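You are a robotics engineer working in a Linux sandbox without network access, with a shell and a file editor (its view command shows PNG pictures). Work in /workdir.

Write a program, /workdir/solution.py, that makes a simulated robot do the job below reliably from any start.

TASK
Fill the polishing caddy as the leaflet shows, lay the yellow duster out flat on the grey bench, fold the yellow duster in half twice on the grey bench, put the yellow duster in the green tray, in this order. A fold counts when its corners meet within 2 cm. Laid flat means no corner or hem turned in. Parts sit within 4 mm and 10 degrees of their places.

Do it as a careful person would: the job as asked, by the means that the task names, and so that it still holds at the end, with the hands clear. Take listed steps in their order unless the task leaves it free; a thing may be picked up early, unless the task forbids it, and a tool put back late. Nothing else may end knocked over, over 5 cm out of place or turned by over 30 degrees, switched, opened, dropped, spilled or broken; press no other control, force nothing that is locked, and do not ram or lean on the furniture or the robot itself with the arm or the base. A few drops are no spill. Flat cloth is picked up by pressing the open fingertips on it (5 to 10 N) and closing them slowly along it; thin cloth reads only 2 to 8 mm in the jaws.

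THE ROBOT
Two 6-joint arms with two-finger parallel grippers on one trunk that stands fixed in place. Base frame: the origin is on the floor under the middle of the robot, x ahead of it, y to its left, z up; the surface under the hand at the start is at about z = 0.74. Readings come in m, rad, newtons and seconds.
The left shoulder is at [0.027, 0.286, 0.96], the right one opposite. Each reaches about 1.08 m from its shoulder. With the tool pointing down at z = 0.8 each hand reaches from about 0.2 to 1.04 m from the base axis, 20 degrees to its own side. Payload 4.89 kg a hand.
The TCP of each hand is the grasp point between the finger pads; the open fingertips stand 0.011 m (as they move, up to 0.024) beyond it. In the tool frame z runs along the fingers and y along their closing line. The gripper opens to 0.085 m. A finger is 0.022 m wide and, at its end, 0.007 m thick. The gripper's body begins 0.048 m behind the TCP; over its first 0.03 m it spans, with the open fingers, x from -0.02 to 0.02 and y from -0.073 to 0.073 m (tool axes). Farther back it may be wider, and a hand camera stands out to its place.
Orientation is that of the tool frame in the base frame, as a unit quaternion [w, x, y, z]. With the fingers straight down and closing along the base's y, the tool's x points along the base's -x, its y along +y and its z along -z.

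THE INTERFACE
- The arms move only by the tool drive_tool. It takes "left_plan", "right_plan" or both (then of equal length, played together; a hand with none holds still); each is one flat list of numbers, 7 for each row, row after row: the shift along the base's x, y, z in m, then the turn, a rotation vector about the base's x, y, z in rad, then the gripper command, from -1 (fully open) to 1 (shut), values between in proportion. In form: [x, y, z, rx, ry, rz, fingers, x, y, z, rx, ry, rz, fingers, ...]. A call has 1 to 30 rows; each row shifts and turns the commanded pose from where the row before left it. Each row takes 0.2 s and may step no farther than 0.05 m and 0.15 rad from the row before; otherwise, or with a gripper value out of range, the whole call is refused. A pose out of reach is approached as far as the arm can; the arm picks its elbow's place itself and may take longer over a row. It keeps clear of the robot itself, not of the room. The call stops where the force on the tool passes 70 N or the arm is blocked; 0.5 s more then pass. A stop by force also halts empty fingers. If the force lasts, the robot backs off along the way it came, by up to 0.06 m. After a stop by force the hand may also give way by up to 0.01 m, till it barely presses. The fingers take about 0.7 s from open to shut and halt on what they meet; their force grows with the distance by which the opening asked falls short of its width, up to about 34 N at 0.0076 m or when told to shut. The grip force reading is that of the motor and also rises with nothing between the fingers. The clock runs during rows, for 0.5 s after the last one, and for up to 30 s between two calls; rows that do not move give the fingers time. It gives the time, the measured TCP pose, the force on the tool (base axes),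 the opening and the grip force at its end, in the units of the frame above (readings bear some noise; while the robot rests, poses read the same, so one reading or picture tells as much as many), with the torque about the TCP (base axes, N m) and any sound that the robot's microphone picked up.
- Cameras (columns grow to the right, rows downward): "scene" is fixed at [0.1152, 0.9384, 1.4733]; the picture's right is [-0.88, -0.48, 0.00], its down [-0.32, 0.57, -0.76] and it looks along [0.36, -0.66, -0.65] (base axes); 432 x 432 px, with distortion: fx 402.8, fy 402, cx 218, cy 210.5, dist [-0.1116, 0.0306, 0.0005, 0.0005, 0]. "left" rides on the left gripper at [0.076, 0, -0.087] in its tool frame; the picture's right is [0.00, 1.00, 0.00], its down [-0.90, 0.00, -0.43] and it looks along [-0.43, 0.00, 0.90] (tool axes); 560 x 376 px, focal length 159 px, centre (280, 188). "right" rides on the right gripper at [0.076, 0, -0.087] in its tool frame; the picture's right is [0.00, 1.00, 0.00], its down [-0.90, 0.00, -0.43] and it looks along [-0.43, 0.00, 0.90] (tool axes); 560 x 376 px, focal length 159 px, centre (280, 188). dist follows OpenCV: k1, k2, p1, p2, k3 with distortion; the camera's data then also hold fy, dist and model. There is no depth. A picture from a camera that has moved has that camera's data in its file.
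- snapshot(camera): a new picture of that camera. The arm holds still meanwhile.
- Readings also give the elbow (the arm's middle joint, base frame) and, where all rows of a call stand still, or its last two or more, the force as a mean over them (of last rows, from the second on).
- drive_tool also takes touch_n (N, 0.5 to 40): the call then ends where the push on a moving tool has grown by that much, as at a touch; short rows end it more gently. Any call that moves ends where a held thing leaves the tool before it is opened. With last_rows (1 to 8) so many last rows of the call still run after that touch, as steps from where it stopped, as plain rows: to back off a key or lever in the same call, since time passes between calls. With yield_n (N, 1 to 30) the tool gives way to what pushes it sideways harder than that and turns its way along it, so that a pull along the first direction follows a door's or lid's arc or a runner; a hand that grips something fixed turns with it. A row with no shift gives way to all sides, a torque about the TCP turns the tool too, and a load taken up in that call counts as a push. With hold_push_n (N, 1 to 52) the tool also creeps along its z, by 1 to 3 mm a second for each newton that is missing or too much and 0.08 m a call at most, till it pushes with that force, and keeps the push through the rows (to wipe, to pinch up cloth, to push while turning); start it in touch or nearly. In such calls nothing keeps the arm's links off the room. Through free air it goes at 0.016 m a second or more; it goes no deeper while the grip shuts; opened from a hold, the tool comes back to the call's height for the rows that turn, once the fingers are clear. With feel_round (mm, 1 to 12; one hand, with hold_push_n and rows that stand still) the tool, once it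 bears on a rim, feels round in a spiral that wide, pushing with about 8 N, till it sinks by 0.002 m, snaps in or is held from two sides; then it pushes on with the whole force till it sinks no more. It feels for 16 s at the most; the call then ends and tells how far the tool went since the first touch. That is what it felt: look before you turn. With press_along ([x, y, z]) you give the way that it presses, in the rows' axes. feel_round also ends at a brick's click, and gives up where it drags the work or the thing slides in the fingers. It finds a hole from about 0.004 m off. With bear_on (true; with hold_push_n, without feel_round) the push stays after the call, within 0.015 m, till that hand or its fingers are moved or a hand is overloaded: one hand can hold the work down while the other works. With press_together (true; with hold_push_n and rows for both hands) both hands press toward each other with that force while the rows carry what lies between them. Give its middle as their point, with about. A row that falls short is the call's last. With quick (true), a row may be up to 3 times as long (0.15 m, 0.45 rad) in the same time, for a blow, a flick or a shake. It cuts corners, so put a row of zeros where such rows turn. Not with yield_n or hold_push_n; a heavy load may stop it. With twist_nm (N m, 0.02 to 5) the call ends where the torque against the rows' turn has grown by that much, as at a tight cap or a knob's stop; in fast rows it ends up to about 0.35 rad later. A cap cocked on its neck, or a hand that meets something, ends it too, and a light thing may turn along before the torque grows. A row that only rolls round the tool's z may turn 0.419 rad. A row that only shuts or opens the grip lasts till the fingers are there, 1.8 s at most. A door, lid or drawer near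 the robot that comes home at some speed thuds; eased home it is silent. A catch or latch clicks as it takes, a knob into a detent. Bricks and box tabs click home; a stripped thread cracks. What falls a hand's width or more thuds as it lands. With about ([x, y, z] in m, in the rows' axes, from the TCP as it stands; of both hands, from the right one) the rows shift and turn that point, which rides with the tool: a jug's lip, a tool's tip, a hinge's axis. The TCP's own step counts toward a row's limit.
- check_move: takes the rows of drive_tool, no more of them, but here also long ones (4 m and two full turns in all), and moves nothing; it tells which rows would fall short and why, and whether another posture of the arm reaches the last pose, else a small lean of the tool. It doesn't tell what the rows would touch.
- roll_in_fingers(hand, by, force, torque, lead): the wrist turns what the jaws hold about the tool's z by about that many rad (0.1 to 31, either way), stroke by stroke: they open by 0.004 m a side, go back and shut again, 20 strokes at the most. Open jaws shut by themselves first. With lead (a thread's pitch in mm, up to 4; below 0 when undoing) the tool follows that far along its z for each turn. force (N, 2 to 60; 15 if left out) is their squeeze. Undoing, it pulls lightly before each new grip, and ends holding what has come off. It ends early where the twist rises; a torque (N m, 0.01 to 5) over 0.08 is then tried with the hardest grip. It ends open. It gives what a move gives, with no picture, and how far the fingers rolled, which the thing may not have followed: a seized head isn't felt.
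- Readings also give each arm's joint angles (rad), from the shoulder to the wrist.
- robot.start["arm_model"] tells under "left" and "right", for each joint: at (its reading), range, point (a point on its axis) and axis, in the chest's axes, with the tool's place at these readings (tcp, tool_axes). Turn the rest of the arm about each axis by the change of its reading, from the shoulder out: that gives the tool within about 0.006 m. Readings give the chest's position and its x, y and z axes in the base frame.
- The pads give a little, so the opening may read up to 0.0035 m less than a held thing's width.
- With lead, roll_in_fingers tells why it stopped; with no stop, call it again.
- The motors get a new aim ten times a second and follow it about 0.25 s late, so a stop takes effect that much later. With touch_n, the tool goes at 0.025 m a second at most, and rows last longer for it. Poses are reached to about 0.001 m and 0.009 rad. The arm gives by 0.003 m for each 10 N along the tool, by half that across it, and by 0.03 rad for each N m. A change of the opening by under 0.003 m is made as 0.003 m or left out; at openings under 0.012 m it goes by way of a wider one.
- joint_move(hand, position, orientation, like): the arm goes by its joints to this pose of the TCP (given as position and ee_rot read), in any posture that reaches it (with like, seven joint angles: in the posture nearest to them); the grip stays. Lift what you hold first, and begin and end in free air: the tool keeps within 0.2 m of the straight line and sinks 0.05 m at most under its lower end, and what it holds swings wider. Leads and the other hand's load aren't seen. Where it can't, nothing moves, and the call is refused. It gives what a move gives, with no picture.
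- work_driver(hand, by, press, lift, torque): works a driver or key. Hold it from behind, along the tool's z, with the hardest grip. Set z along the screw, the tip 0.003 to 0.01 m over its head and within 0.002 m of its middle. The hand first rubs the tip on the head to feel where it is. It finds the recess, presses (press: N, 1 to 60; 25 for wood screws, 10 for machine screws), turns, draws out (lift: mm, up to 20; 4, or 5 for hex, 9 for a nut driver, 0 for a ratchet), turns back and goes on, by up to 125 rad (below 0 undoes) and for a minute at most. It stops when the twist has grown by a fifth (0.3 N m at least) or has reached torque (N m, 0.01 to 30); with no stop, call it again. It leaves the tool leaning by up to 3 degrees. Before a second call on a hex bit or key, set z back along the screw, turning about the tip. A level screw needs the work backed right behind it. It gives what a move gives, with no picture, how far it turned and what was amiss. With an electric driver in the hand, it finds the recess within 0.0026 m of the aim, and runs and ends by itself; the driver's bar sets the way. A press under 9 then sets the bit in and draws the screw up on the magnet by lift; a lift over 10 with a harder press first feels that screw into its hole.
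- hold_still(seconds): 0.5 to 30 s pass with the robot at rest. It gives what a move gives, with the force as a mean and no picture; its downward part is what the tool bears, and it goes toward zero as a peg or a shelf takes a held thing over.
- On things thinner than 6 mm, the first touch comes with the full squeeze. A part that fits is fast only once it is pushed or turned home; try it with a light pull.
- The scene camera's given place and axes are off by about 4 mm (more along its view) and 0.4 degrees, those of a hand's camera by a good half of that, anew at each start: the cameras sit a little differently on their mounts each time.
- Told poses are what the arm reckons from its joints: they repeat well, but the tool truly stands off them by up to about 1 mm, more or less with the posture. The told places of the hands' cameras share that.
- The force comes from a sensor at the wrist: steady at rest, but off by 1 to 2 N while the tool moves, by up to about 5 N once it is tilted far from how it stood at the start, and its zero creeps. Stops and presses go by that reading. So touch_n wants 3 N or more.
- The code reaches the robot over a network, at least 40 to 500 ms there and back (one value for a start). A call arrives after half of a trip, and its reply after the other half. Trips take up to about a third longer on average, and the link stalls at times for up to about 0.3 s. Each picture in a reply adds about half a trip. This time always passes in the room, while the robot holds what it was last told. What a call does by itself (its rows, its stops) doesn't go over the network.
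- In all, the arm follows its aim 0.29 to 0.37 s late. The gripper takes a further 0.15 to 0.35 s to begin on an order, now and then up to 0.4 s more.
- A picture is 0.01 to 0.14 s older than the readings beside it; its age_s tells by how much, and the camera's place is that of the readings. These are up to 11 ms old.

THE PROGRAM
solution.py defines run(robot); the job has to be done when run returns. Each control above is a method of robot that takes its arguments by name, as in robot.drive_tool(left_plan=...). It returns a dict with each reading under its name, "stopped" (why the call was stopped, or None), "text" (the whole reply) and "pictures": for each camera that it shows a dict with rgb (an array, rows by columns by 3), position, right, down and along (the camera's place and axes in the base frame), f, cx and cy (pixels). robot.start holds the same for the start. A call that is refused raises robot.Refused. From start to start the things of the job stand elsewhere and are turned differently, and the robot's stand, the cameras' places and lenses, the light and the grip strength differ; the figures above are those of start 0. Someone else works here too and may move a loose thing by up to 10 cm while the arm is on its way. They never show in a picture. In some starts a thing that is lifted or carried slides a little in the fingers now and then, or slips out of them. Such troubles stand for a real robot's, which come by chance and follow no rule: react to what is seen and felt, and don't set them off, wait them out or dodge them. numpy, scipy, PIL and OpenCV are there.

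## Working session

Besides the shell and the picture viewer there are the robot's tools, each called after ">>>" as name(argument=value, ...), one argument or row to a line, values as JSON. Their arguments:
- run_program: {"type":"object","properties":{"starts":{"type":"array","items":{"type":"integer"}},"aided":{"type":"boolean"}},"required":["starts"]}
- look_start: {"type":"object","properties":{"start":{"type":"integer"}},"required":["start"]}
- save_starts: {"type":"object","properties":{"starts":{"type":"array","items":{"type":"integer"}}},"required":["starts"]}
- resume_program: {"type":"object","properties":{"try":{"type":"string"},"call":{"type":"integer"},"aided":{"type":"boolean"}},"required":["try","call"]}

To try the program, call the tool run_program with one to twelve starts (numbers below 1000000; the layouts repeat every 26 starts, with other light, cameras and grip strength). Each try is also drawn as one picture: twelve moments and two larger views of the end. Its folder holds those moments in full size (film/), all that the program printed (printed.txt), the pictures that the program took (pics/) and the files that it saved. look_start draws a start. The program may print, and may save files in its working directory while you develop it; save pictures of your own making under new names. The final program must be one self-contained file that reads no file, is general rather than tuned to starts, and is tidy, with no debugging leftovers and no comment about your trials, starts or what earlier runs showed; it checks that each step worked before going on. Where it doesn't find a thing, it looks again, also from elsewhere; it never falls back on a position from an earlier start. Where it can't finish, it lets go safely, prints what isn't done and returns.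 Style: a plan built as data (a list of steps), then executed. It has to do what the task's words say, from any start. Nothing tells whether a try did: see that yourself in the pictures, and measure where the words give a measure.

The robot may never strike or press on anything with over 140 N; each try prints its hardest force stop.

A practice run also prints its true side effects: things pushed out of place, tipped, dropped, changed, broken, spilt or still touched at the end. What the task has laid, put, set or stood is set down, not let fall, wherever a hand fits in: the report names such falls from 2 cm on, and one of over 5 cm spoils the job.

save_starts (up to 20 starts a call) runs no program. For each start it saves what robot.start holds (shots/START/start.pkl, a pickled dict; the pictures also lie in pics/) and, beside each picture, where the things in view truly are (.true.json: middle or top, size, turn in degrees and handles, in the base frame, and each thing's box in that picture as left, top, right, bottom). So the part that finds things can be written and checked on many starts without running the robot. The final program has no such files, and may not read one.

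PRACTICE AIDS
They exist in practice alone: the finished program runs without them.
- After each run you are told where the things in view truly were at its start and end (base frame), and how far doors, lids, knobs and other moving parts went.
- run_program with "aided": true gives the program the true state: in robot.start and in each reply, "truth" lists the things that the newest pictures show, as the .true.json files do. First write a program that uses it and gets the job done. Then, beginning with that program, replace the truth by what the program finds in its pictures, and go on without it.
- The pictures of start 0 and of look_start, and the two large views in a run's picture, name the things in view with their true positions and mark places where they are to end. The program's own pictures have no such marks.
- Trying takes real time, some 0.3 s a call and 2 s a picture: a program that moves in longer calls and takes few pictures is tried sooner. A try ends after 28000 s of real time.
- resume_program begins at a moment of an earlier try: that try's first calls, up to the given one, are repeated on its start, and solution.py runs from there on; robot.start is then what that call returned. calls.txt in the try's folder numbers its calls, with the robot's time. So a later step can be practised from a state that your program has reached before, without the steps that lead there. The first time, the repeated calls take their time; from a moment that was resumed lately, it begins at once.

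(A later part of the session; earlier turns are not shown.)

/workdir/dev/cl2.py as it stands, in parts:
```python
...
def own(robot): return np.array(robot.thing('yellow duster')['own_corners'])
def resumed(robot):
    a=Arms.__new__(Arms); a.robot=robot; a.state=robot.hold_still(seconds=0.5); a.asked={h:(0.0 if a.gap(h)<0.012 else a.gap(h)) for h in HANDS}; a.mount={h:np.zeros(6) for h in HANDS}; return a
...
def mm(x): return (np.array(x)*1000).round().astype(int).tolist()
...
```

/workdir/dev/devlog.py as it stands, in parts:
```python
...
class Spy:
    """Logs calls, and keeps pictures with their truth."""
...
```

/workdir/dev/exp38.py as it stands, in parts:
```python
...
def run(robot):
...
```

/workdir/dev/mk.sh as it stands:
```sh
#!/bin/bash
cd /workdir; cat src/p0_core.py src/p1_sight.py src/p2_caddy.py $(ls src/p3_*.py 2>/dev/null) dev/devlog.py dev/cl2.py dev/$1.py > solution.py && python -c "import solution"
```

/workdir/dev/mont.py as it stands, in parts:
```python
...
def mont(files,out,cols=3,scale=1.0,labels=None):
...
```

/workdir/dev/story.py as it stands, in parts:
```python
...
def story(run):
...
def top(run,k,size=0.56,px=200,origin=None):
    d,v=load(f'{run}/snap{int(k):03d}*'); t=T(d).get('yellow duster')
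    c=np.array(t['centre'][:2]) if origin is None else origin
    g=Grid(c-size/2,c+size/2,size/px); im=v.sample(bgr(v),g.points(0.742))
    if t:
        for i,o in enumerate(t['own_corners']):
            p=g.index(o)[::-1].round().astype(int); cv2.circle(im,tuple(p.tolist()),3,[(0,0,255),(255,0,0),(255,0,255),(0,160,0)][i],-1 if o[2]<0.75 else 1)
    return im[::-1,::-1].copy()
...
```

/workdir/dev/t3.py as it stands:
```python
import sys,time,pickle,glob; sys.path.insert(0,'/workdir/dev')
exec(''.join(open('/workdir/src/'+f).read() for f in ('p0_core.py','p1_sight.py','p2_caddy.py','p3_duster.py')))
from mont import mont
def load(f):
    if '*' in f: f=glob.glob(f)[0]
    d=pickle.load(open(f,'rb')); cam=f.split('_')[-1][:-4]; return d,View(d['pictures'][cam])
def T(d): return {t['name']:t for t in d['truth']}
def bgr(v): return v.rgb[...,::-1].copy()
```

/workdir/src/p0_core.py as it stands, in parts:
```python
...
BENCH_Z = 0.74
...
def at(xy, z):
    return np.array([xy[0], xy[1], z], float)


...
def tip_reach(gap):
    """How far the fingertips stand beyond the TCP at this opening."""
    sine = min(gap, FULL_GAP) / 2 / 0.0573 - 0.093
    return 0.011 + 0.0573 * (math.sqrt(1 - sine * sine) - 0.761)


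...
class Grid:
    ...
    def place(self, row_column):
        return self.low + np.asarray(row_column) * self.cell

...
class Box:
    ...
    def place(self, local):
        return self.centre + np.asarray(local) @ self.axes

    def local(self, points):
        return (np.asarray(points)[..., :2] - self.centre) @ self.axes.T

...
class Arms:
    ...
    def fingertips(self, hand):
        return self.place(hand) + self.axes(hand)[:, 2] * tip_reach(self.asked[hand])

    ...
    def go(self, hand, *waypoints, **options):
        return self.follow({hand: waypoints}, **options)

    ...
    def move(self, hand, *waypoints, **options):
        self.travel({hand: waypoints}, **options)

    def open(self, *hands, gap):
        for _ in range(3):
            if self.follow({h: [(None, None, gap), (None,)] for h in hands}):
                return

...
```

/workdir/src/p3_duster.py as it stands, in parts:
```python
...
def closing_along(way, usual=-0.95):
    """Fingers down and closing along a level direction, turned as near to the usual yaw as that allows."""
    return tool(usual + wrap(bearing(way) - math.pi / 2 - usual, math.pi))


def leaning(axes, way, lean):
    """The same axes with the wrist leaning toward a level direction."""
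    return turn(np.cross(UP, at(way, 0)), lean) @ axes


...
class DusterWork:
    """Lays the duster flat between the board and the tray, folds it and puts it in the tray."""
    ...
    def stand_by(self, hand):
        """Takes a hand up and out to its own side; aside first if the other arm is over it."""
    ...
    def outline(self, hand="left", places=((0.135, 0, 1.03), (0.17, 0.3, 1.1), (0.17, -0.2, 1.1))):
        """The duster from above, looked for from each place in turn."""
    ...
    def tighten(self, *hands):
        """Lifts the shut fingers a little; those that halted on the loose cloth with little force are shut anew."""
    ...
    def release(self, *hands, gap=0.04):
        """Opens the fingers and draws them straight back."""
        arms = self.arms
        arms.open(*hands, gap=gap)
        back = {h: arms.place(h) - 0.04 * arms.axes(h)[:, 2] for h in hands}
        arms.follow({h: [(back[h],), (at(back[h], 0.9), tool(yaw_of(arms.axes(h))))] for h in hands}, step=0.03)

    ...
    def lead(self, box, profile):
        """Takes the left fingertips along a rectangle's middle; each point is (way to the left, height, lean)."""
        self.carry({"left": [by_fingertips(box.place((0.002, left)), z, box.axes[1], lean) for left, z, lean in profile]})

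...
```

```bash
cd /workdir; cat > dev/vs.py <<'E'
exec(open('/workdir/dev/story.py').read().split("if __name__")[0])
# usage: vs.py cols px run:k,k ...
cols=int(sys.argv[1]); px=int(sys.argv[2]); ims=[];lab=[]
for a in sys.argv[3:]:
    r,ks=a.split(':'); run=glob.glob('runs/'+r)[0]
    for k in ks.split(','):
        ims.append(top(run,k,0.48,px)); lab.append(run.split('start')[1]+':'+k)
mont(ims,'view/a.png',cols,1,lab)
E
python dev/vs.py 8 200 '078_start42:69,76,77,79,80,87,88,89,96,97,99,100,107,108,110,111,113,115,116,118,120,121' '078_start28:94,101,102,104,105,113,114,117,118,125'; python dev/story.py 0 '078_start3[01348]' '078_start27' '078_start36' '078_start4[04]' | sed 's/H=[0-9.]* H=[0-9.]* H=[0-9.]* H=[0-9.]* H=/H=/g' | cut -c1-1500
```

```text
078_start30 |SLIDE_TRAY (074:0.2) |TAKE_ENDS (075:0.2) pinch 0.0028 H=0.329 (081:0.28) pinch 0.0024 0.0032 S=0.327 (082:0.42) (083:0.41) pinch 0.0024 0.0032 S=0.222 (084:0.45) (085:0.46) (086:0.46) pinch 0.0024 0.0018 S=0.305 (087:0.73) (088:0.74) |SHAKE_OUT pinch 0.0024 0.0024 S=0.287 (089:0.78) (090:1.0) |SMOOTH_CORNERS (091:1.0) (092:1.0) |STROKE (093:1.0) (094:1.0) (095:1.0) (096:1.0) (097:1.0) |FOLD_ONCE (098:1.0) pinch 0.0024 0.0024 (099:0.53) |FOLD_AGAIN (100:0.53) scoop True 0.0018 0.0847 turn_end_over False (102:0.5) !! fold_again  the first fold has not held |LET_GO (106:0.5) (107:0.5) pinch 0.0028 0.0024 S=0.299 (108:0.51) (109:0.51) pinch 0.0024 0.0024 S=0.219 (110:0.5) (111:0.5) (112:0.5) pinch 0.0024 0.0021 S=0.208 (113:0.41) (114:0.43) (115:0.43) pinch 0.0024 0.0024 S=0.246 (116:0.49) (117:0.5) (118:0.5) pinch 0.0024 0.0021 S=0.210 (119:0.55) (120:0.57) (121:0.57) pinch False 0.0 0.0024 (122:0.54) pinch 0.0105 0.0021 S=0.287 (123:0.53) (124:0.54) (125:0.54) pinch 0.0024 0.0024 S=0.287 (126:0.51) (127:0.51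) (128:0.51) pinch 0.0024 0.0024 S=0.253 (129:0.6) (130:0.62) |SHAKE_OUT pinch 0.0024 0.0024 S=0.296 

078_start31 |SLIDE_TRAY (081:0.19) |TAKE_ENDS (082:0.19) pinch 0.004 H=0.363 (088:0.37) pinch 0.004 0.0024 S=0.351 (089:0.42) (090:0.42) pinch 0.0029 0.0024 S=0.197 (091:0.3) (092:0.31) |TAKE_ENDS (093:0.31) pinch 0.004 H=0.331 (099:0.28) pinch 0.0035 0.0029 S=0.364 (100:0.46) (101:0.46) pinch 0.0024 0.0029 S=0.202 (102:0.35) (103:0.37) |TAKE_ENDS (104:0.37) pinch 0.004 H=0.333 (110:0.29) pinch 0.0035 0.0019 S=0.327 (111:0.47) (112:0.47) pinch 0.0024 0.0019 S=0.239 (113:0.68) (114:0.68) |SHAKE_OUT pinch 0.0024 0.0024 S=0.279 (115:0.77) (116:1.0) |SMOOTH_CORNERS (117:1.0) (118:1.0) (119:1.0) (120:1.0) (121:1.0) (122:1.0) |FOLD_ONCE (123:1.0) pinch 0.0024 0.0024 (124:0.53) |FOLD_AGAIN (125:0.53) scoop True 0.0125 0.0851 turn_end_over True (127:0.27) (128:0.27) !! fold_again  the second fold is not even |LET_GO (132:0.27) |TAKE_ENDS (133:0.27) pinch 0.0024 H=0.313 (139:0.33) pinch 0.0024 0.0024 S=0.319 (140:0.42) (141:0.42) pinch 0.0024 0.0024 

078_start33 |SLIDE_TRAY (069:0.19) |TAKE_ENDS (070:0.19) pinch 0.0043 H=0.309 (076:0.28) pinch 0.0043 0.0031 !! spread  the duster slipped out of the fingers !! lay_flat  the duster slipped out of the fingers |LET_GO (080:0.28) |TAKE_ENDS (081:0.28) pinch 0.0025 H=0.361 (087:0.21) pinch 0.0025 0.0025 S=0.388 (088:0.42) (089:0.42) pinch 0.0037 0.0025 S=0.265 (090:0.32) (091:0.33) |TAKE_ENDS (092:0.33) pinch 0.0028 H=0.383 (098:0.31) pinch 0.0028 0.0019 S=0.356 (099:0.43) (100:0.43) pinch 0.0025 0.0019 S=0.213 (101:0.34) (102:0.35) |TAKE_ENDS (103:0.35) pinch 0.0043 H=0.325 (109:0.32) pinch 0.0025 0.0025 S=0.351 (110:0.37) (111:0.37) pinch 0.0025 0.0025 S=0.277 (112:0.57) (113:0.58) (114:0.58) pinch 0.0025 0.0025 S=0.296 (115:0.65) (116:0.65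) |SHAKE_OUT pinch 0.0025 0.0025 S=0.284 (117:0.79) (118:1.0) |SMOOTH_CORNERS (119:1.0) (120:1.0) (121:1.0) (122:1.0) (123:1.0) (124:1.0) |FOLD_ONCE (125:1.0) pinch 0.0025 0.0025 (126:0.52) |FOLD_AGAIN (127:0.52) scoop True 0.0019 0.0853 turn_end_over True (129:0.28) (130:0.28) |PUT_IN_TRAY (133:0.28) (136:0.29) !! check_tray  the duster has not stayed folded !! put_in_tray  the duster has not stayed folded |LET_GO (140:0.29) (141:0.29) |TAKE_ENDS (142:0.29) (143:0.29) pinch 0.0019 H=0.331 (149:0.38) pinch 0.0015 0.0019 S=0.342 

078_start34 !! take  the fingers did not close on it !! advance  the fingers did not close on it |LET_GO RED POT [STOP w 13 (right hand): the held thing left the tool; the com] !! shift  stopped in row 13 (right hand): the held thing left the tool; the commanded pose is now the measured one !! advance  stopped in row 13 (right hand): the held thing left the tool; the commanded pose is now the measured one |LET_GO POLISH BOTTLE |SLIDE_TRAY (092:0.19) |TAKE_ENDS (093:0.19) pinch 0.0066 H=0.299 (099:0.43) pinch 0.0027 0.0023 S=0.362 (100:0.44) (101:0.44) pinch 0.0023 0.0023 S=0.282 (102:0.68) (103:0.68) |SHAKE_OUT pinch 0.0023 0.0023 S=0.292 (104:0.78) (105:1.0) |SMOOTH_CORNERS (106:1.0) (107:1.0) (108:1.0) (109:1.0) (110:1.0) (111:1.0) |FOLD_ONCE (112:1.0) pinch 0.0023 0.0023 (113:0.51) |FOLD_AGAIN (114:0.51) scoop True 0.0023 0.085 turn_end_over False (116:0.51) scoop True 0.0035 0.085 turn_end_over True (118:0.25) (119:0.25) !! fold_again  the second fold is not even |LET_GO (123:0.25) |TAKE_ENDS (124:0.25) pinch 0.0023 H=0.271 (130:0.3) pinch 0.002 0.0027 S=0.268 (131:0.21) (132:0.21) pinch 0.0023 0.0023 S=0.191 (133:0.39) (134:0.41) |TAKE_ENDS (135:0.41) pinch 0.0062 H=0.341 (141:0.33) pinch False 0.0031 0.0 (142:0.33) pinch 0.0031 0.0031 S=0.332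 (143:0.39) (144:0.39) pinch 0.0023 0.0031 S=0.223 (145:0.29) (146:0.31) |TAKE_ENDS (147:0.31) pinch 0.0043 H=0.301 (153:0.29) pinch 0.0031 0.0023 S=0.299 (154:0.39) (155:0.39) pinch 0.0023 0.0023 S=0.286 

078_start38 |SLIDE_TRAY (077:0.2) |TAKE_ENDS (078:0.2) pinch 0.0034 H=0.351 (084:0.36) pinch 0.0034 0.0023 S=0.356 (085:0.33) (086:0.33) pinch 0.0023 0.0023 S=0.247 (087:0.52) (088:0.54) (089:0.54) pinch 0.0023 0.0046 !! spread  the duster slipped out of the fingers !! lay_flat  the duster slipped out of the fingers |LET_GO (093:0.25) |TAKE_ENDS (094:0.25) pinch 0.0053 H=0.347 (100:0.34) pinch 0.0046 0.0023 S=0.354 (101:0.42) (102:0.42) pinch 0.0027 0.0023 S=0.227 (103:0.31) (104:0.32) |TAKE_ENDS (105:0.32) pinch 0.0027 H=0.383 (111:0.27) pinch 0.0023 0.0023 S=0.316 (112:0.41) (113:0.41) pinch 0.0023 0.0023 S=0.172 

078_start27 [STOP w 2 (right hand): the held thing left the tool; the comm] !! insert  stopped in row 2 (right hand): the held thing left the tool; the commanded pose is now the measured one !! advance  stopped in row 2 (right hand): the held thing left the tool; the commanded pose is now the measured one |LET_GO POLISH BOTTLE |SLIDE_TRAY (089:0.26) |TAKE_ENDS (090:0.26) pinch 0.0028 H=0.301 (096:0.28) pinch 0.0028 0.0024 S=0.347 (097:0.27) (098:0.27) pinch 0.0024 0.0024 S=0.244 (099:0.61) (100:0.61) |SHAKE_OUT pinch 0.0024 0.0024 S=0.280 (101:0.76) (102:1.0) |SMOOTH_CORNERS (103:1.0) (104:1.0) (105:1.0) (106:1.0) (107:1.0) (108:1.0) |FOLD_ONCE (109:1.0) pinch 0.0024 0.0024 (110:0.53) |FOLD_AGAIN (111:0.53) scoop True 0.0028 0.0851 turn_end_over True (113:0.24) (114:0.28) !! fold_again  the second fold is not even |LET_GO (118:0.28) |TAKE_ENDS (119:0.28) pinch 0.0021 H=0.293 (125:0.38) pinch 0.0021 0.0024 S=0.303 (126:0.42) (127:0.42) pinch 0.0024 0.0024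 S=0.236 (128:0.62) (129:0.62) |SHAKE_OUT pinch 0.0024 0.0024 S=0.276 (130:0.76) (131:1.0) |SMOOTH_CORNERS (132:1.0) (133:1.0) (134:1.0) (135:1.0) (136:1.0) (137:1.0) |FOLD_ONCE (138:1.0) pinch 0.0024 0.0024 (139:0.53) |FOLD_AGAIN (140:0.53) scoop True 0.0053 0.0851 turn_end_over True (142:0.24) (143:0.27) !! fold_again  the second fold is not even |LET_GO (147:0.27) |TAKE_ENDS (148:0.27) pinch 0.0018 H=0.393 (154:0.29) pinch 0.0018 0.0028 S=0.401 (155:0.52) (156:0.52) pinch 0.0024 0.0024 S=0.223 (157:0.59) (158:0.6) (159:0.6)

078_start36 |SLIDE_TRAY (072:0.2) |TAKE_ENDS (073:0.2) pinch 0.0023 H=0.365 (079:0.3) pinch 0.0023 0.0023 S=0.391 (080:0.54) (081:0.54) pinch 0.0027 0.0023 S=0.223 (082:0.45) (083:0.46) |TAKE_ENDS (084:0.46) pinch 0.0023 H=0.325 (090:0.25) pinch 0.0023 0.0023 S=0.330 (091:0.39) (092:0.39) pinch 0.0023 0.0023 S=0.288 (093:0.58) (094:0.59) |SHAKE_OUT pinch 0.0032 0.0027 S=0.269 (095:0.68) (096:0.99) |SMOOTH_CORNERS (097:0.99) (098:0.99) (099:0.99) (100:0.99) (101:0.99) |STROKE (102:1.0) (103:1.0) |FOLD_ONCE (104:1.0) pinch 0.0023 0.0023 (105:0.51) |FOLD_AGAIN (106:0.51) scoop True 0.0036 0.0848 turn_end_over True (108:0.24) (109:0.27) !! fold_again  the second fold is not even |LET_GO (113:0.27) |TAKE_ENDS (114:0.27) pinch 0.0023 H=0.389 (120:0.25) pinch 0.0023 0.0023 S=0.407 (121:0.44) (122:0.44) pinch 0.0023 0.0023 S=0.253 (123:0.58) (124:0.58) (125:0.58) pinch 0.0023 0.0023 S=0.293 (126:0.72) (127:0.74) |SHAKE_OUT pinch 0.0023 0.0023 S=0.269 (128:0.72) (129:1.0) |SMOOTH_CORNERS (130:1.0) (131:1.0) (132:1.0) |STROKE (133:1.0) (134:1.0) (135:1.0) (136:1.0) |FOLD_ONCE (137:1.0) pinch 0.0023 0.0023 (138:0.53) |FOLD_AGAIN (139:0.53) scoop True 0.0032 0.0853 turn_end_over True (141:0.28) (142:0.28) !! fold_again  the second fold is not even |LET_GO (146:0.28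) |TAKE_ENDS (147:0.28) pinch 0.0021 

078_start40 |SLIDE_TRAY (069:0.2) |TAKE_ENDS (070:0.2) pinch 0.0024 H=0.325 (076:0.3) pinch 0.0024 0.0024 S=0.358 (077:0.38) (078:0.38) pinch 0.0024 0.0019 S=0.273 (079:0.47) (080:0.48) (081:0.48) pinch 0.0024 0.0031 S=0.266 (082:0.49) (083:0.49) (084:0.49) pinch 0.0024 0.0043 S=0.228 (085:0.48) (086:0.55) (087:0.55) pinch 0.0024 0.0024 S=0.286 (088:0.52) (089:0.54) (090:0.54) pinch 0.0024 0.0043 S=0.293 (091:0.65) (092:0.69) |SHAKE_OUT pinch 0.0024 0.0024 S=0.275 (093:0.73) (094:1.0) |SMOOTH_CORNERS (095:1.0) (096:1.0) (097:1.0) (098:1.0) (099:1.0) (100:1.0) |FOLD_ONCE (101:1.0) pinch 0.0024 0.0024 (102:0.53) |FOLD_AGAIN (103:0.53) scoop True 0.0024 0.0852 turn_end_over True (105:0.25) (106:0.25) !! fold_again  the second fold is not even |LET_GO (110:0.25) |TAKE_ENDS (111:0.25) pinch 0.0043 H=0.285 (117:0.34) pinch 0.0029 0.0024 S=0.303 (118:0.44) (119:0.44) pinch 0.0024 0.0024 S=0.206 (120:0.45) (121:0.47) |TAKE_ENDS (122:0.47) pinch 0.0041 H=0.265 (128:0.31) pinch 0.0019 H=0.353 (134:0.31) pinch 0.0017 0.0024 S=0.365 (135:0.45) (136:0.45) pinch 0.0024 0.0024 S=0.253 (137:0.54) (138:0.55) (139:0.55) pinch 0.0024 0.0024 S=0.282 (140:0.69) (141:0.69) |SHAKE_OUT pinch 0.0024 0.0024 

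078_start44 |SLIDE_TRAY (069:0.18) |TAKE_ENDS (070:0.18) pinch 0.0036 H=0.337 (076:0.4) pinch 0.0032 0.0024 S=0.367 (077:0.44) (078:0.44) pinch 0.0024 0.0024 S=0.243 (079:0.64) (080:0.65) |SHAKE_OUT pinch 0.0024 0.0024 S=0.281 (081:0.76) (082:1.0) |SMOOTH_CORNERS (083:1.0) (084:1.0) (085:1.0) (086:1.0) (087:1.0) (088:1.0) |FOLD_ONCE (089:1.0) pinch 0.0024 0.0024 (090:0.53) |FOLD_AGAIN (091:0.53) scoop True 0.0036 0.0852 turn_end_over True (093:0.24) (094:0.24) !! fold_again  the second fold is not even |LET_GO (098:0.24) |TAKE_ENDS (099:0.24) pinch 0.002 H=0.297 (105:0.35) pinch 0.002 0.0024 S=0.282 (106:0.43) (107:0.44) pinch 0.0024 0.0024 S=0.232 (108:0.63) (109:0.65) |SHAKE_OUT pinch 0.002 0.0024 S=0.249 (110:0.7) (111:1.0) |SMOOTH_CORNERS (112:1.0) (113:1.0) (114:1.0) (115:1.0) |STROKE (116:1.0) (117:1.0) (118:1.0) |FOLD_ONCE (119:1.0) pinch 0.0024 0.0024 (120:0.53) |FOLD_AGAIN (121:0.53) scoop True 0.0032 0.0852 turn_end_over True (123:0.24) (124:0.24) !! fold_again  the second fold is not even |LET_GO (128:0.24) |TAKE_ENDS (129:0.24) pinch 0.002 H=0.297 (135:0.31) pinch 0.002 0.0024 S=0.295 (136:0.42) (137:0.42) pinch 0.0024 0.0024 S=0.239 (138:0.62) (139:0.62) |SHAKE_OUT pinch 0.0024 0.0024 S=0.279 (140:0.78) (141:1.0) |SMOOTH_CORNERS (142:1.0) (143:1.0) (144:1.0) (145:1.0) (146:1.0) (147:1.0) |FOLD_ONCE (148:1.0) pinch 0.0024 0.0024 (149:0.53) |FOLD_AGAIN (150:0.53) scoop True 0.004 0.0852 turn_end_over True (152:0.24) 
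```

View /workdir/view/a.png

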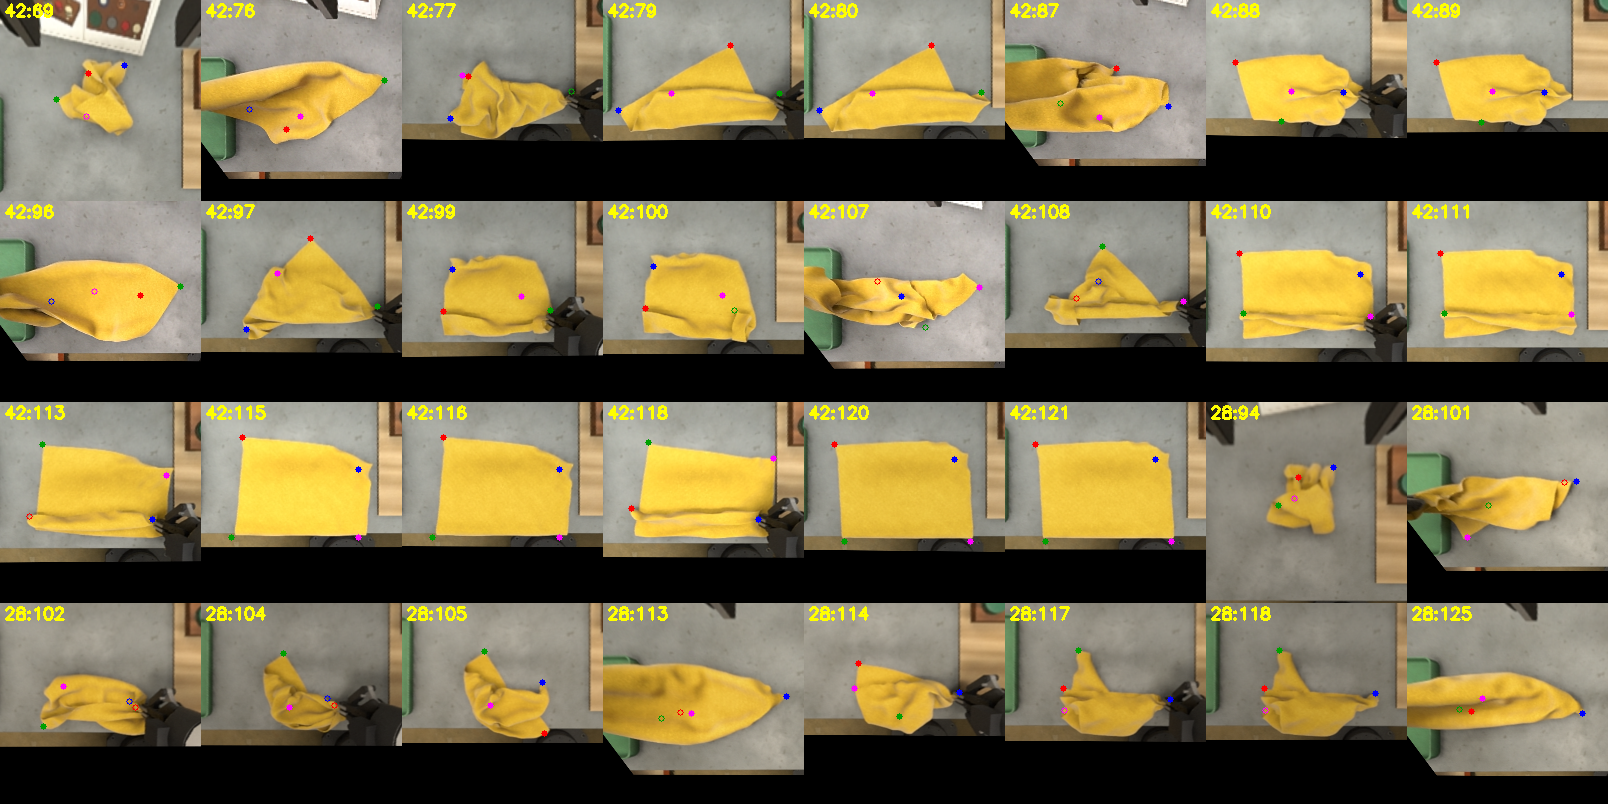

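```bash
cd /workdir; grep -n "def fold" -A32 dev/p3_run065.py | sed -n 1,90p; cat dev/exp37.py; cat dev/exp32.py; cat dev/cl2.py
```

```text
371:    def fold(self, spots, across, gap, starts, way):
372-        """Pinches a ridge, lifts it till both halves hang together, and draws them down on the bench at a low slope."""
373-        axes = closing_along(across)
374-        if not self.pinch({h: (xy, axes) for h, xy in spots.items()}, gap):
375-            raise Trouble("the duster could not be pinched")
376-        touch = CLOTH_Z + SIDE / 2 + 0.02 - 0.27 * gap
377-        hover = (0, touch + 0.018, 0.2)
378-        profile = [hover] * 4 + [(0.05, touch - 0.024, 0.2), (0.12, touch - 0.034, 0.3), (0.22, 0.785, DRAG_LEAN),
379-                                 (0.245, 0.773, DRAG_LEAN)]
380-        self.carry({h: [(at(xy, 0.86),), (at((xy + starts[h]) / 2, touch + 0.02),)]
381-                    + [(at(starts[h] + way * run, z), leaning(closing_along(way), way, lean)) for run, z, lean in profile]
382-                    for h, xy in spots.items()})
383-        self.release(*spots, gap=0.022)
384-        self.stand_by("right")
385-        return self.outline()
386-
387:    def fold_once(self):
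388-        box = self.outline().box
389-        half = box.size[1] / 2 - 0.014
390-        spots = {h: box.place((0, LEFTWARD[h] * half)) for h in HANDS}
391-        starts = {h: self.spot(0.305, LEFTWARD[h] * (half - 0.002)) for h in HANDS}
392-        if not self.fold(spots, box.axes[0], 0.045, starts, -AHEAD).fits((SIDE / 2, SIDE), 0.008, (0.009, 0.012), 0.014):
393-            raise Trouble("the first fold is not even")
394-
395:    def fold_again(self):
396-        box = self.outline().box
397-        spots, starts = {"left": box.place((0.005, -0.003))}, {"left": self.spot(0.14, -0.165)}
398-        if not self.fold(spots, box.axes[1], FULL_GAP, starts, LEFT).fits(SIDE / 2, 0.012, 0.02, 0.022):
399-            raise Trouble("the second fold is not even")
400-
401-    def scoop(self, gap=0.045):
402-        """Slides the lower finger of the leaning left hand under the last fold and grips it; gives the way it faces."""
403-        arms = self.arms
404-        for _ in range(3):
405-            box = self.outline().box
406-            axes = leaning(closing_along(box.axes[1]), box.axes[1], DRAG_LEAN)
407-            toe = axes[:, 2] * tip_reach(gap) - axes[:, 1] * np.sign(axes[2, 1]) * (gap / 2 + 0.007)
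408-            before, under = (box.place((0.005, box.size[1] / 2 + beyond)) for beyond in (0.012, -0.016))
409-            arms.move("left", (at(before, 0.85) - toe, axes, gap), (at(before, BENCH_Z + 0.01) - toe,))
410-            arms.go("left", (at(before, BENCH_Z - 0.01) - toe,), touch_n=3)
411-            arms.go("left", (at(under - toe[:2], arms.place("left")[2] + 0.0005),), step=0.012)
412-            arms.go("left", (None, None, 0.0), (None,))
413-            if self.tighten("left"):
414-                return box.axes[1]
415-            self.release("left")
416-        raise Trouble("the folded duster could not be gripped")
417-
418-    def straighten(self):
419-        """Draws the folded duster a little way by its fold, which takes the slack out of its lowest layer."""
420-        way = self.scoop()
421-        place = self.arms.place("left")
422-        self.carry({"left": [(place + at(0.012 * way, 0.01),), (place + at(0.03 * way, -0.012),)]})
423-        self.release("left", gap=0.022)
424-        if not self.outline().fits(SIDE / 2, 0.008, 0.011, 0.016):
425-            raise Trouble("the corners do not meet")
426-
427-    def put_in_tray(self):
def h2_paths(d,box,gap,splay,start=-0.165):
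    half=box.size[0]/2-0.018
    out={'left':1,'right':-1}
    spots={h:box.place((out[h]*half,0)) for h in HANDS}
    def pose(h,xy,z,lean,way=LEFT,g=0.0):
        ahead=np.array([way[1],-way[0]])
        ax=leaning(leaning(closing_along(way),ahead*out[h],splay[h]),way,lean)
        return (at(xy,z)-ax[:,2]*tip_reach(g),ax)
    x0=box.centre[0]-d.origin[0]
    starts={h:d.spot(x0+out[h]*(half-0.002),start) for h in HANDS}
    touch=CLOTH_Z+SIDE/2+0.02-0.27*gap-0.024
    prof=[(0,touch+0.018,0.2)]*4+[(0.05,touch-0.024,0.2),(0.12,touch-0.034,0.3),(0.22,0.765,0.6),(0.245,0.756,0.6)]
    app={h:[(*pose(h,spots[h],0.86,0,box.axes[1],gap),gap),pose(h,spots[h],0.76,0,box.axes[1],gap)] for h in HANDS}
    car={h:[pose(h,spots[h],0.84,0,box.axes[1]),pose(h,(spots[h]+starts[h])/2,touch+0.02,0)]+[pose(h,starts[h]+LEFT*r,z,l) for r,z,l in prof] for h in HANDS}
    return app,car
def why(a,paths):
    rows=a.rows(paths,step=0.25,spin=0.6)
    try: t=a.robot.check_move(**{h+"_plan":sum(r,[]) for h,r in rows.items()})['text']
    except Exception as e: return str(e)[:200]
    return 'ok' if 'short' not in t else t[:260].replace('\n',' ')
def run(robot):
    robot=Spy(robot); a=resumed(robot); d=DusterWork(a,None)
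    d.origin=o0=np.array([0.445,0.097]); d.stand_by('right')
    box=d.outline().box; rel(robot,a,'begin','left'); print(mm(box.centre),mm(box.size))
    gap=0.065; best=None
    for sp in ((0.15,0.15),(0.25,0.25),(0.35,0.35),(0.45,0.45),(0.55,0.55),(0.3,0.55)):
        res=[]
        for o in ((0.445,0.097),(0.445,0.295),(0.395,0.295),(0.395,0.095)):
            d.origin=np.array(o); b=Box(box.centre-o0+o,box.yaw,box.size)
            app,car=h2_paths(d,b,gap,dict(zip(HANDS,sp)))
            res.append(why(a,{h:app[h]+car[h] for h in HANDS}))
        print(sp,res)
        if best is None and res[0]=='ok': best=sp
    d.origin=o0
    if best is None: return
    best=tuple(max(b,0.3) for b in best); print('use',best)
    app,car=h2_paths(d,box,gap,dict(zip(HANDS,best)))
    a.travel(app)
    a.follow({h:[(a.place(h)-0.03*UP,)] for h in HANDS},touch_n=4); print('touch',[mm(a.fingertips(h)) for h in HANDS])
    closing=[(None,None,g) for g in np.linspace(gap,0,math.ceil(gap/0.015)+1)]
    a.follow({h:[(None,),(None,),*closing,(None,)] for h in HANDS},hold_push_n=7); print([a.gap(h) for h in HANDS])
    d.tighten(*HANDS); print([a.gap(h) for h in HANDS]); robot.snapshot(camera='scene')
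    d.carry({h:car[h][:6] for h in HANDS}); rel(robot,a,'hang')
    d.carry({h:car[h][6:] for h in HANDS}); rel(robot,a,'down')
    a.open(*HANDS,gap=0.022); back={h:a.place(h)-0.04*a.axes(h)[:,2] for h in HANDS}
    a.follow({h:[(back[h],),(at(back[h],0.9),)] for h in HANDS},step=0.03); print([mm(a.place(h)) for h in HANDS])
    a.go('right',(at(d.spot(0.0,-0.2),0.95),DOWN)); d.stand_by('right')
    s=d.outline(); rel(robot,a,'end','left'); print(mm(s.box.centre),mm(s.box.size),s.is_quartered())
def run(robot):
    robot=Spy(robot); a=resumed(robot); d=DusterWork(a,None); h='left'
    d.origin=np.array([0.445,0.097])
    tin=np.array([0.564,-0.113])
    a.move('right',(at(tin,0.9),tool(0),0.07),(at(tin,0.79),)); a.go('right',(None,None,0.0),(None,)); a.move('right',(at(tin,1.0),),(at((0.5,-0.35),1.05),))
    def show(tag):
        shape=d.outline(); box=shape.box; rel(robot,a,tag); print('   ',mm(box.centre),mm(box.size),mm(np.linalg.norm(shape.edge - box.corners()[:, None], axis=-1).min(1))); return box
    try: d.fold_again()
    except Trouble as t: print(t)
    box=show('folded')
    edge=box.place((0,-box.size[1]/2))
    V=RUN%2
    for k in range(2):
        [d.stroke,d.stretch][(k+V)%2](edge,box.axes[1]); box=show(['stroke','stretch'][(k+V)%2])
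    c=box.place((box.size[0]/2-0.016,0.016-box.size[1]/2))
    a.move(h,(at(c,0.88),DOWN,0.0),(at(c,0.8),)); a.go(h,(at(c,0.76),),touch_n=4); a.rise(h,0.88); show('pat')
    d.find_tray=lambda: (a.look_down_on(h,np.array([0.655,0.464]),1.0),Box((0.655,0.464),math.radians(-2),(0.23,0.23)))[1]
    try: d.put_in_tray()
    except Trouble as t: print(t)
    rel(robot,a,'end','left')
import os
RUN=int(os.path.basename(os.getcwd())[:3]) if os.path.basename(os.getcwd())[:3].isdigit() else 0
def own(robot): return np.array(robot.thing('yellow duster')['own_corners'])
def resumed(robot):
    a=Arms.__new__(Arms); a.robot=robot; a.state=robot.hold_still(seconds=0.5); a.asked={h:(0.0 if a.gap(h)<0.012 else a.gap(h)) for h in HANDS}; a.mount={h:np.zeros(6) for h in HANDS}; return a
def must(ok):
    if not ok: raise RuntimeError('stopped')
def spread_of(o): return round(1000*max(np.linalg.norm(p-q) for p in o for q in o))
def mm(x): return (np.array(x)*1000).round().astype(int).tolist()
def pinchV(a,spots,gap,push,rows=2):
    must(a.follow({h:[(at(q,0.82),R,gap),(at(q,0.754+tip_reach(gap)),)] for h,(q,R) in spots.items()}))
    a.follow({h:[(at(q,0.745),)] for h,(q,R) in spots.items()},touch_n=4)
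    a.follow({h:[(None,),(None,),(None,)] for h in spots},hold_push_n=push)
    tq=[a.state[h+'_torque'] for h in spots]
    a.follow({h:[(None,)]+[(None,None,gap*(1-(k+1)/rows)) for k in range(rows)]+[(None,)] for h in spots},hold_push_n=push)
    return tq
def rel(robot,a,tag,cam='scene',hand='left'):
    robot.snapshot(camera=cam); o=own(robot); t=robot.thing('yellow duster')
    z=np.argsort(o[:,2]); 
    print(tag,'xy',spread_of(o[:,:2]),'3d',spread_of(o),'shift',mm(o[:2,:2].mean(0)-o[2:,:2].mean(0)),mm(o-o.mean(0)),'tcp',mm(o.mean(0)-a.place(hand)),'top',t['top_z'],'gap',a.gap(hand)); return o
def scoop3(a,d,edge,way,lean,gap,depth,usual=-0.95,dz=-0.0005):
    axes = leaning(closing_along(way,usual), way, lean)
    toe = axes[:, 2] * tip_reach(gap) - axes[:, 1] * np.sign(axes[2, 1]) * (gap / 2 + 0.007)
    before, under = edge+way*0.012, edge-way*depth
    a.move("left", (at(before, 0.85) - toe, axes, gap), (at(before, BENCH_Z + 0.01) - toe,))
    a.go("left", (at(before, BENCH_Z - 0.01) - toe,), touch_n=3); f0=a.state['left_wrist_force']
    a.go("left", (at(under - toe[:2], a.place("left")[2] + dz),), step=0.012); print('F',f0,a.state['left_wrist_force'],mm(a.place('left')+toe))
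    a.go("left", (None, None, 0.0), (None,))
    d.tighten('left')
def tips(a,h='left'): return a.place(h)+a.axes(h)[:,2]*tip_reach(0)
def tipped(xy,z,way,lean):
    ax=leaning(closing_along(way),way,lean); return (at(xy,z)-ax[:,2]*tip_reach(0),ax)
```

```bash
cd /workdir; cat dev/vh.py; python dev/vh.py 5 '078_start30:101' '078_start31:126' '078_start33:128' '078_start34:115,117' '078_start27:112,141' '078_start36:107,140' '078_start40:104' '078_start44:92,122,151'
```

```text
exec(open('/workdir/dev/t3.py').read())
# usage: vh.py cols run:k,k  raw hand-camera crops round the fingertips
cols=int(sys.argv[1]); ims=[];lab=[]
for a in sys.argv[2:]:
    r,ks=a.split(':'); run=glob.glob('runs/'+r)[0]
    for k in ks.split(','):
        d,v=load(f'{run}/snap{int(k):03d}*'); im=bgr(v)[90:290,160:400]
        w=1680//cols; ims.append(cv2.resize(im,(w,w*200//240),interpolation=cv2.INTER_CUBIC)); lab.append(run[5:8]+':'+k)
mont(ims,'view/a.png',cols,1,lab)
```

View /workdir/view/a.png

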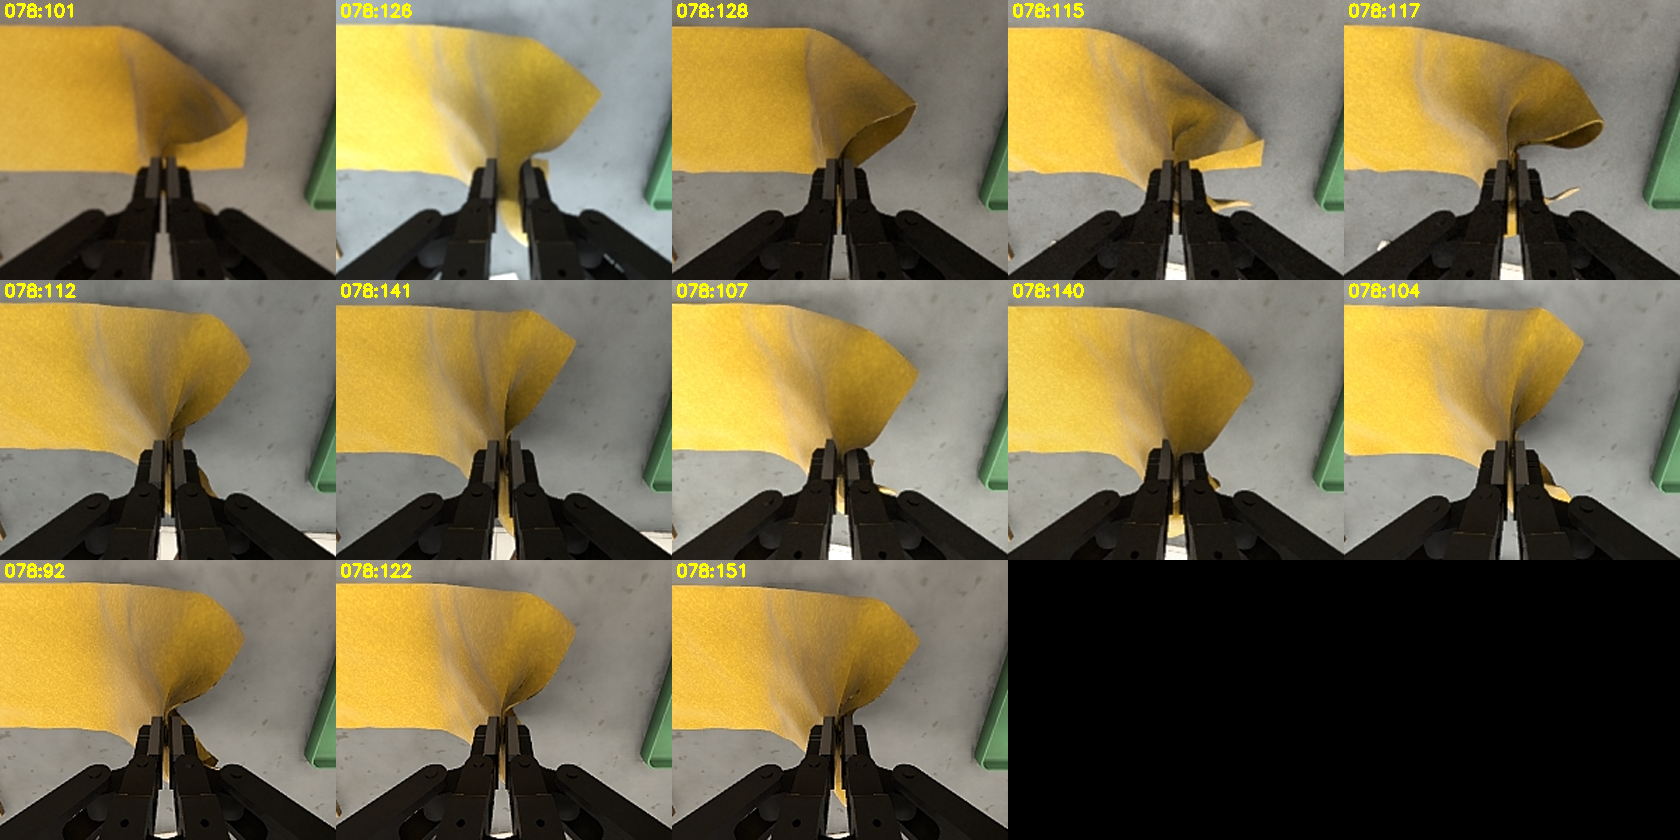

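```bash
cd /workdir; cat > dev/exp39.py <<'E'
def toe_pose(box,inward,z,lean,gap):
    axes=leaning(closing_along(box.axes[1]),box.axes[1],lean)
    toe=axes[:,2]*tip_reach(gap)-axes[:,1]*np.sign(axes[2,1])*(gap/2+0.007)
    return at(box.place((0.002,box.size[1]/2-inward)),z)-toe,axes
def run(robot):
    robot=Spy(robot); a=resumed(robot); d=DusterWork(a,None); h='left'
    d.origin=np.array([0.445,0.097]); d.stand_by('right')
    V=[(0.4,0.045,[[(12,0,0.4)]]),
       (0.2,0.06,[[(5,0,0.2)],[(15,14,0.3)],[(28,8,0.6)]]),
       (0.4,0.06,[[(7,0,0.4)],[(17,12,0.5)],[(28,6,0.7)]]),
       (0.05,0.06,[[(5,0,0.05)],[(13,14,0.2)],[(26,8,0.6)]]),
       (0.65,0.045,[[(10,0,0.65)],[(22,0,0.65)]]),
       (0.25,0.06,[[(10,0,0.25)],[(22,0,0.25)],[(26,12,0.5)]])]
    for lean,gap,stages in V:
        s=d.outline(); box=s.box; o=own(robot); print('--',lean,gap,stages,'box',mm(box.size),'left corners',mm([c for c in o if c[1]>box.centre[1]]))
        p,ax=toe_pose(box,-0.012,0.83,lean,gap)
        a.move(h,(p,ax,gap),toe_pose(box,-0.012,BENCH_Z+0.01,lean,gap))
        a.go(h,toe_pose(box,-0.012,BENCH_Z-0.01,lean,gap),touch_n=3)
        z=BENCH_Z+a.place(h)[2]-toe_pose(box,-0.012,BENCH_Z,lean,gap)[0][2]-0.0005; print('z',mm(z))
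        for st in stages:
            a.go(h,*[toe_pose(box,i/1000,z+u/1000,l,gap) for i,u,l in st],step=0.012); robot.snapshot(camera=h); print('  snap',robot.k,a.state['left_wrist_force'])
        a.go(h,(None,None,0.0),(None,)); ok=d.tighten(h); print('  gap',a.gap(h))
        if ok:
            held=box.local(a.fingertips(h))[1]
            d.lead(box,[(0.095,0.805,0.3),(0.064,0.856,0.0)]); robot.snapshot(camera=h); print('  mid',robot.k,mm(held),mm([c for c in own(robot) if c[1]>box.centre[1]]))
            d.lead(box,[(0.095,0.805,0.3),(held+0.012,0.754,0.6)])
        d.release(h,gap=0.03)
    s=d.outline(); print(mm(s.box.size))
E
bash dev/mk.sh exp39
```

```text
(no output)
```

>>> resume_program(
  try="041_start11",
  call=210,
  aided=true,
)

```text
start 11: the program ran to its end; ended at 586 s after 106 calls; force stops 0; side effects: none; picture: runs/081_start11/film.png
truly, at the start (base frame, m): green wax tin middle [0.564, -0.113, 0.767], turned 115.0 degrees; steel wool roll middle [0.527, -0.213, 0.773], turned -90.0 degrees; red touch-up pot middle [0.505, -0.281, 0.769], turned 140.0 degrees; cream touch-up pot middle [0.5, -0.404, 0.756], turned -1.0 degrees; blue polish bottle middle [0.635, -0.171, 0.797], turned -71.0 degrees; orange oil bottle middle [0.572, -0.361, 0.795], turned 58.0 degrees; round dusting brush middle [0.61, -0.31, 0.801], turned -90.0 degrees; yellow duster middle [0.645, 0.101, 0.762], its own corners [[0.706, 0.128, 0.744], [0.728, 0.044, 0.742], [0.65, 0.128, 0.789], [0.571, 0.176, 0.746]], 20% lying open; grey bench top [0.845, 0.1, 0.74], turned -90.0 degrees; duster tray top [0.655, 0.464, 0.744], turned -92.0 degrees; caddy board middle [0.655, -0.23, 0.751], turned -90.0 degrees; polishing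 caddy middle [0.74, -0.23, 0.761], turned -90.0 degrees
truly, at the end (base frame, m): green wax tin middle [0.564, -0.113, 0.767], turned 115.0 degrees; steel wool roll middle [0.527, -0.213, 0.773], turned -90.0 degrees; red touch-up pot middle [0.505, -0.281, 0.769], turned 140.0 degrees; cream touch-up pot middle [0.5, -0.404, 0.756], turned -1.0 degrees; blue polish bottle middle [0.635, -0.171, 0.797], turned -71.0 degrees; orange oil bottle middle [0.572, -0.361, 0.795], turned 58.0 degrees; round dusting brush middle [0.61, -0.31, 0.801], turned -90.0 degrees; yellow duster middle [0.587, 0.13, 0.743], its own corners [[0.657, 0.251, 0.743], [0.662, 0.285, 0.742], [0.654, -0.031, 0.741], [0.654, -0.027, 0.747]], 49% lying open; grey bench top [0.845, 0.1, 0.74], turned -90.0 degrees; duster tray top [0.655, 0.464, 0.744], turned -92.0 degrees; caddy board middle [0.655, -0.23, 0.751], turned -90.0 degrees; polishing caddy middle [0.74, -0.23, 0.761], turned -90.0 degrees; caddy leaflet middle [0.986, 0.111, 0.873], turned -104.0 degrees
-- 0.4 0.045 [[(12, 0, 0.4)]] box [161, 318] left corners [[661, 253, 741], [658, 255, 741]]
z 738
  snap 2 [0.2, 2.0, 3.4]
  gap 0.0044
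  mid 3 118 [[651, 191, 858], [646, 194, 856]]
-- 0.2 0.06 [[(5, 0, 0.2)], [(15, 14, 0.3)], [(28, 8, 0.6)]] box [157, 318] left corners [[658, 262, 741], [656, 263, 741]]
z 738
  snap 5 [-0.3, 2.3, 3.8]
  snap 6 [0.8, -0.3, 0.7]
  snap 7 [0.7, 0.3, 0.5]
  gap 0.002
  mid 8 98 [[620, 217, 839], [658, 262, 741]]
-- 0.4 0.06 [[(7, 0, 0.4)], [(17, 12, 0.5)], [(28, 6, 0.7)]] box [158, 321] left corners [[629, 259, 745], [662, 269, 741]]
z 738
  snap 10 [0.5, 3.2, 3.5]
  snap 11 [0.3, 0.6, -0.2]
  snap 12 [0.7, 0.2, 1.0]
  gap 0.002
  mid 13 100 [[618, 221, 842], [659, 269, 741]]
-- 0.05 0.06 [[(5, 0, 0.05)], [(13, 14, 0.2)], [(26, 8, 0.6)]] box [158, 319] left corners [[653, 276, 743], [665, 277, 741]]
z 739
  snap 15 [0.8, 2.3, 3.5]
  snap 16 [0.3, 0.3, -0.4]
  snap 17 [0.1, 0.7, 0.3]
  gap 0.002
  mid 18 100 [[621, 229, 838], [664, 276, 741]]
-- 0.65 0.045 [[(10, 0, 0.65)], [(22, 0, 0.65)]] box [158, 320] left corners [[653, 251, 742], [667, 282, 741]]
z 738
  snap 20 [-0.1, 2.6, 2.8]
  snap 21 [1.0, 3.9, 4.6]
  gap 0.0035
  mid 22 113 [[644, 213, 854], [619, 240, 842]]
-- 0.25 0.06 [[(10, 0, 0.25)], [(22, 0, 0.25)], [(26, 12, 0.5)]] box [157, 317] left corners [[653, 270, 743], [662, 283, 742]]
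z 739
  snap 24 [0.3, 2.0, 3.8]
  snap 25 [-0.3, 2.4, 3.6]
  snap 26 [0.3, 0.6, -0.4]
  gap 0.0035
  mid 27 97 [[644, 212, 848], [618, 238, 835]]
[157, 318]
```

```bash
cd /workdir; python dev/vh.py 6 '081_start11:2,3,5,6,7,8,10,11,12,13,15,16,17,18,20,21,22,24,25,26,27'
```

```text
(no output)
```

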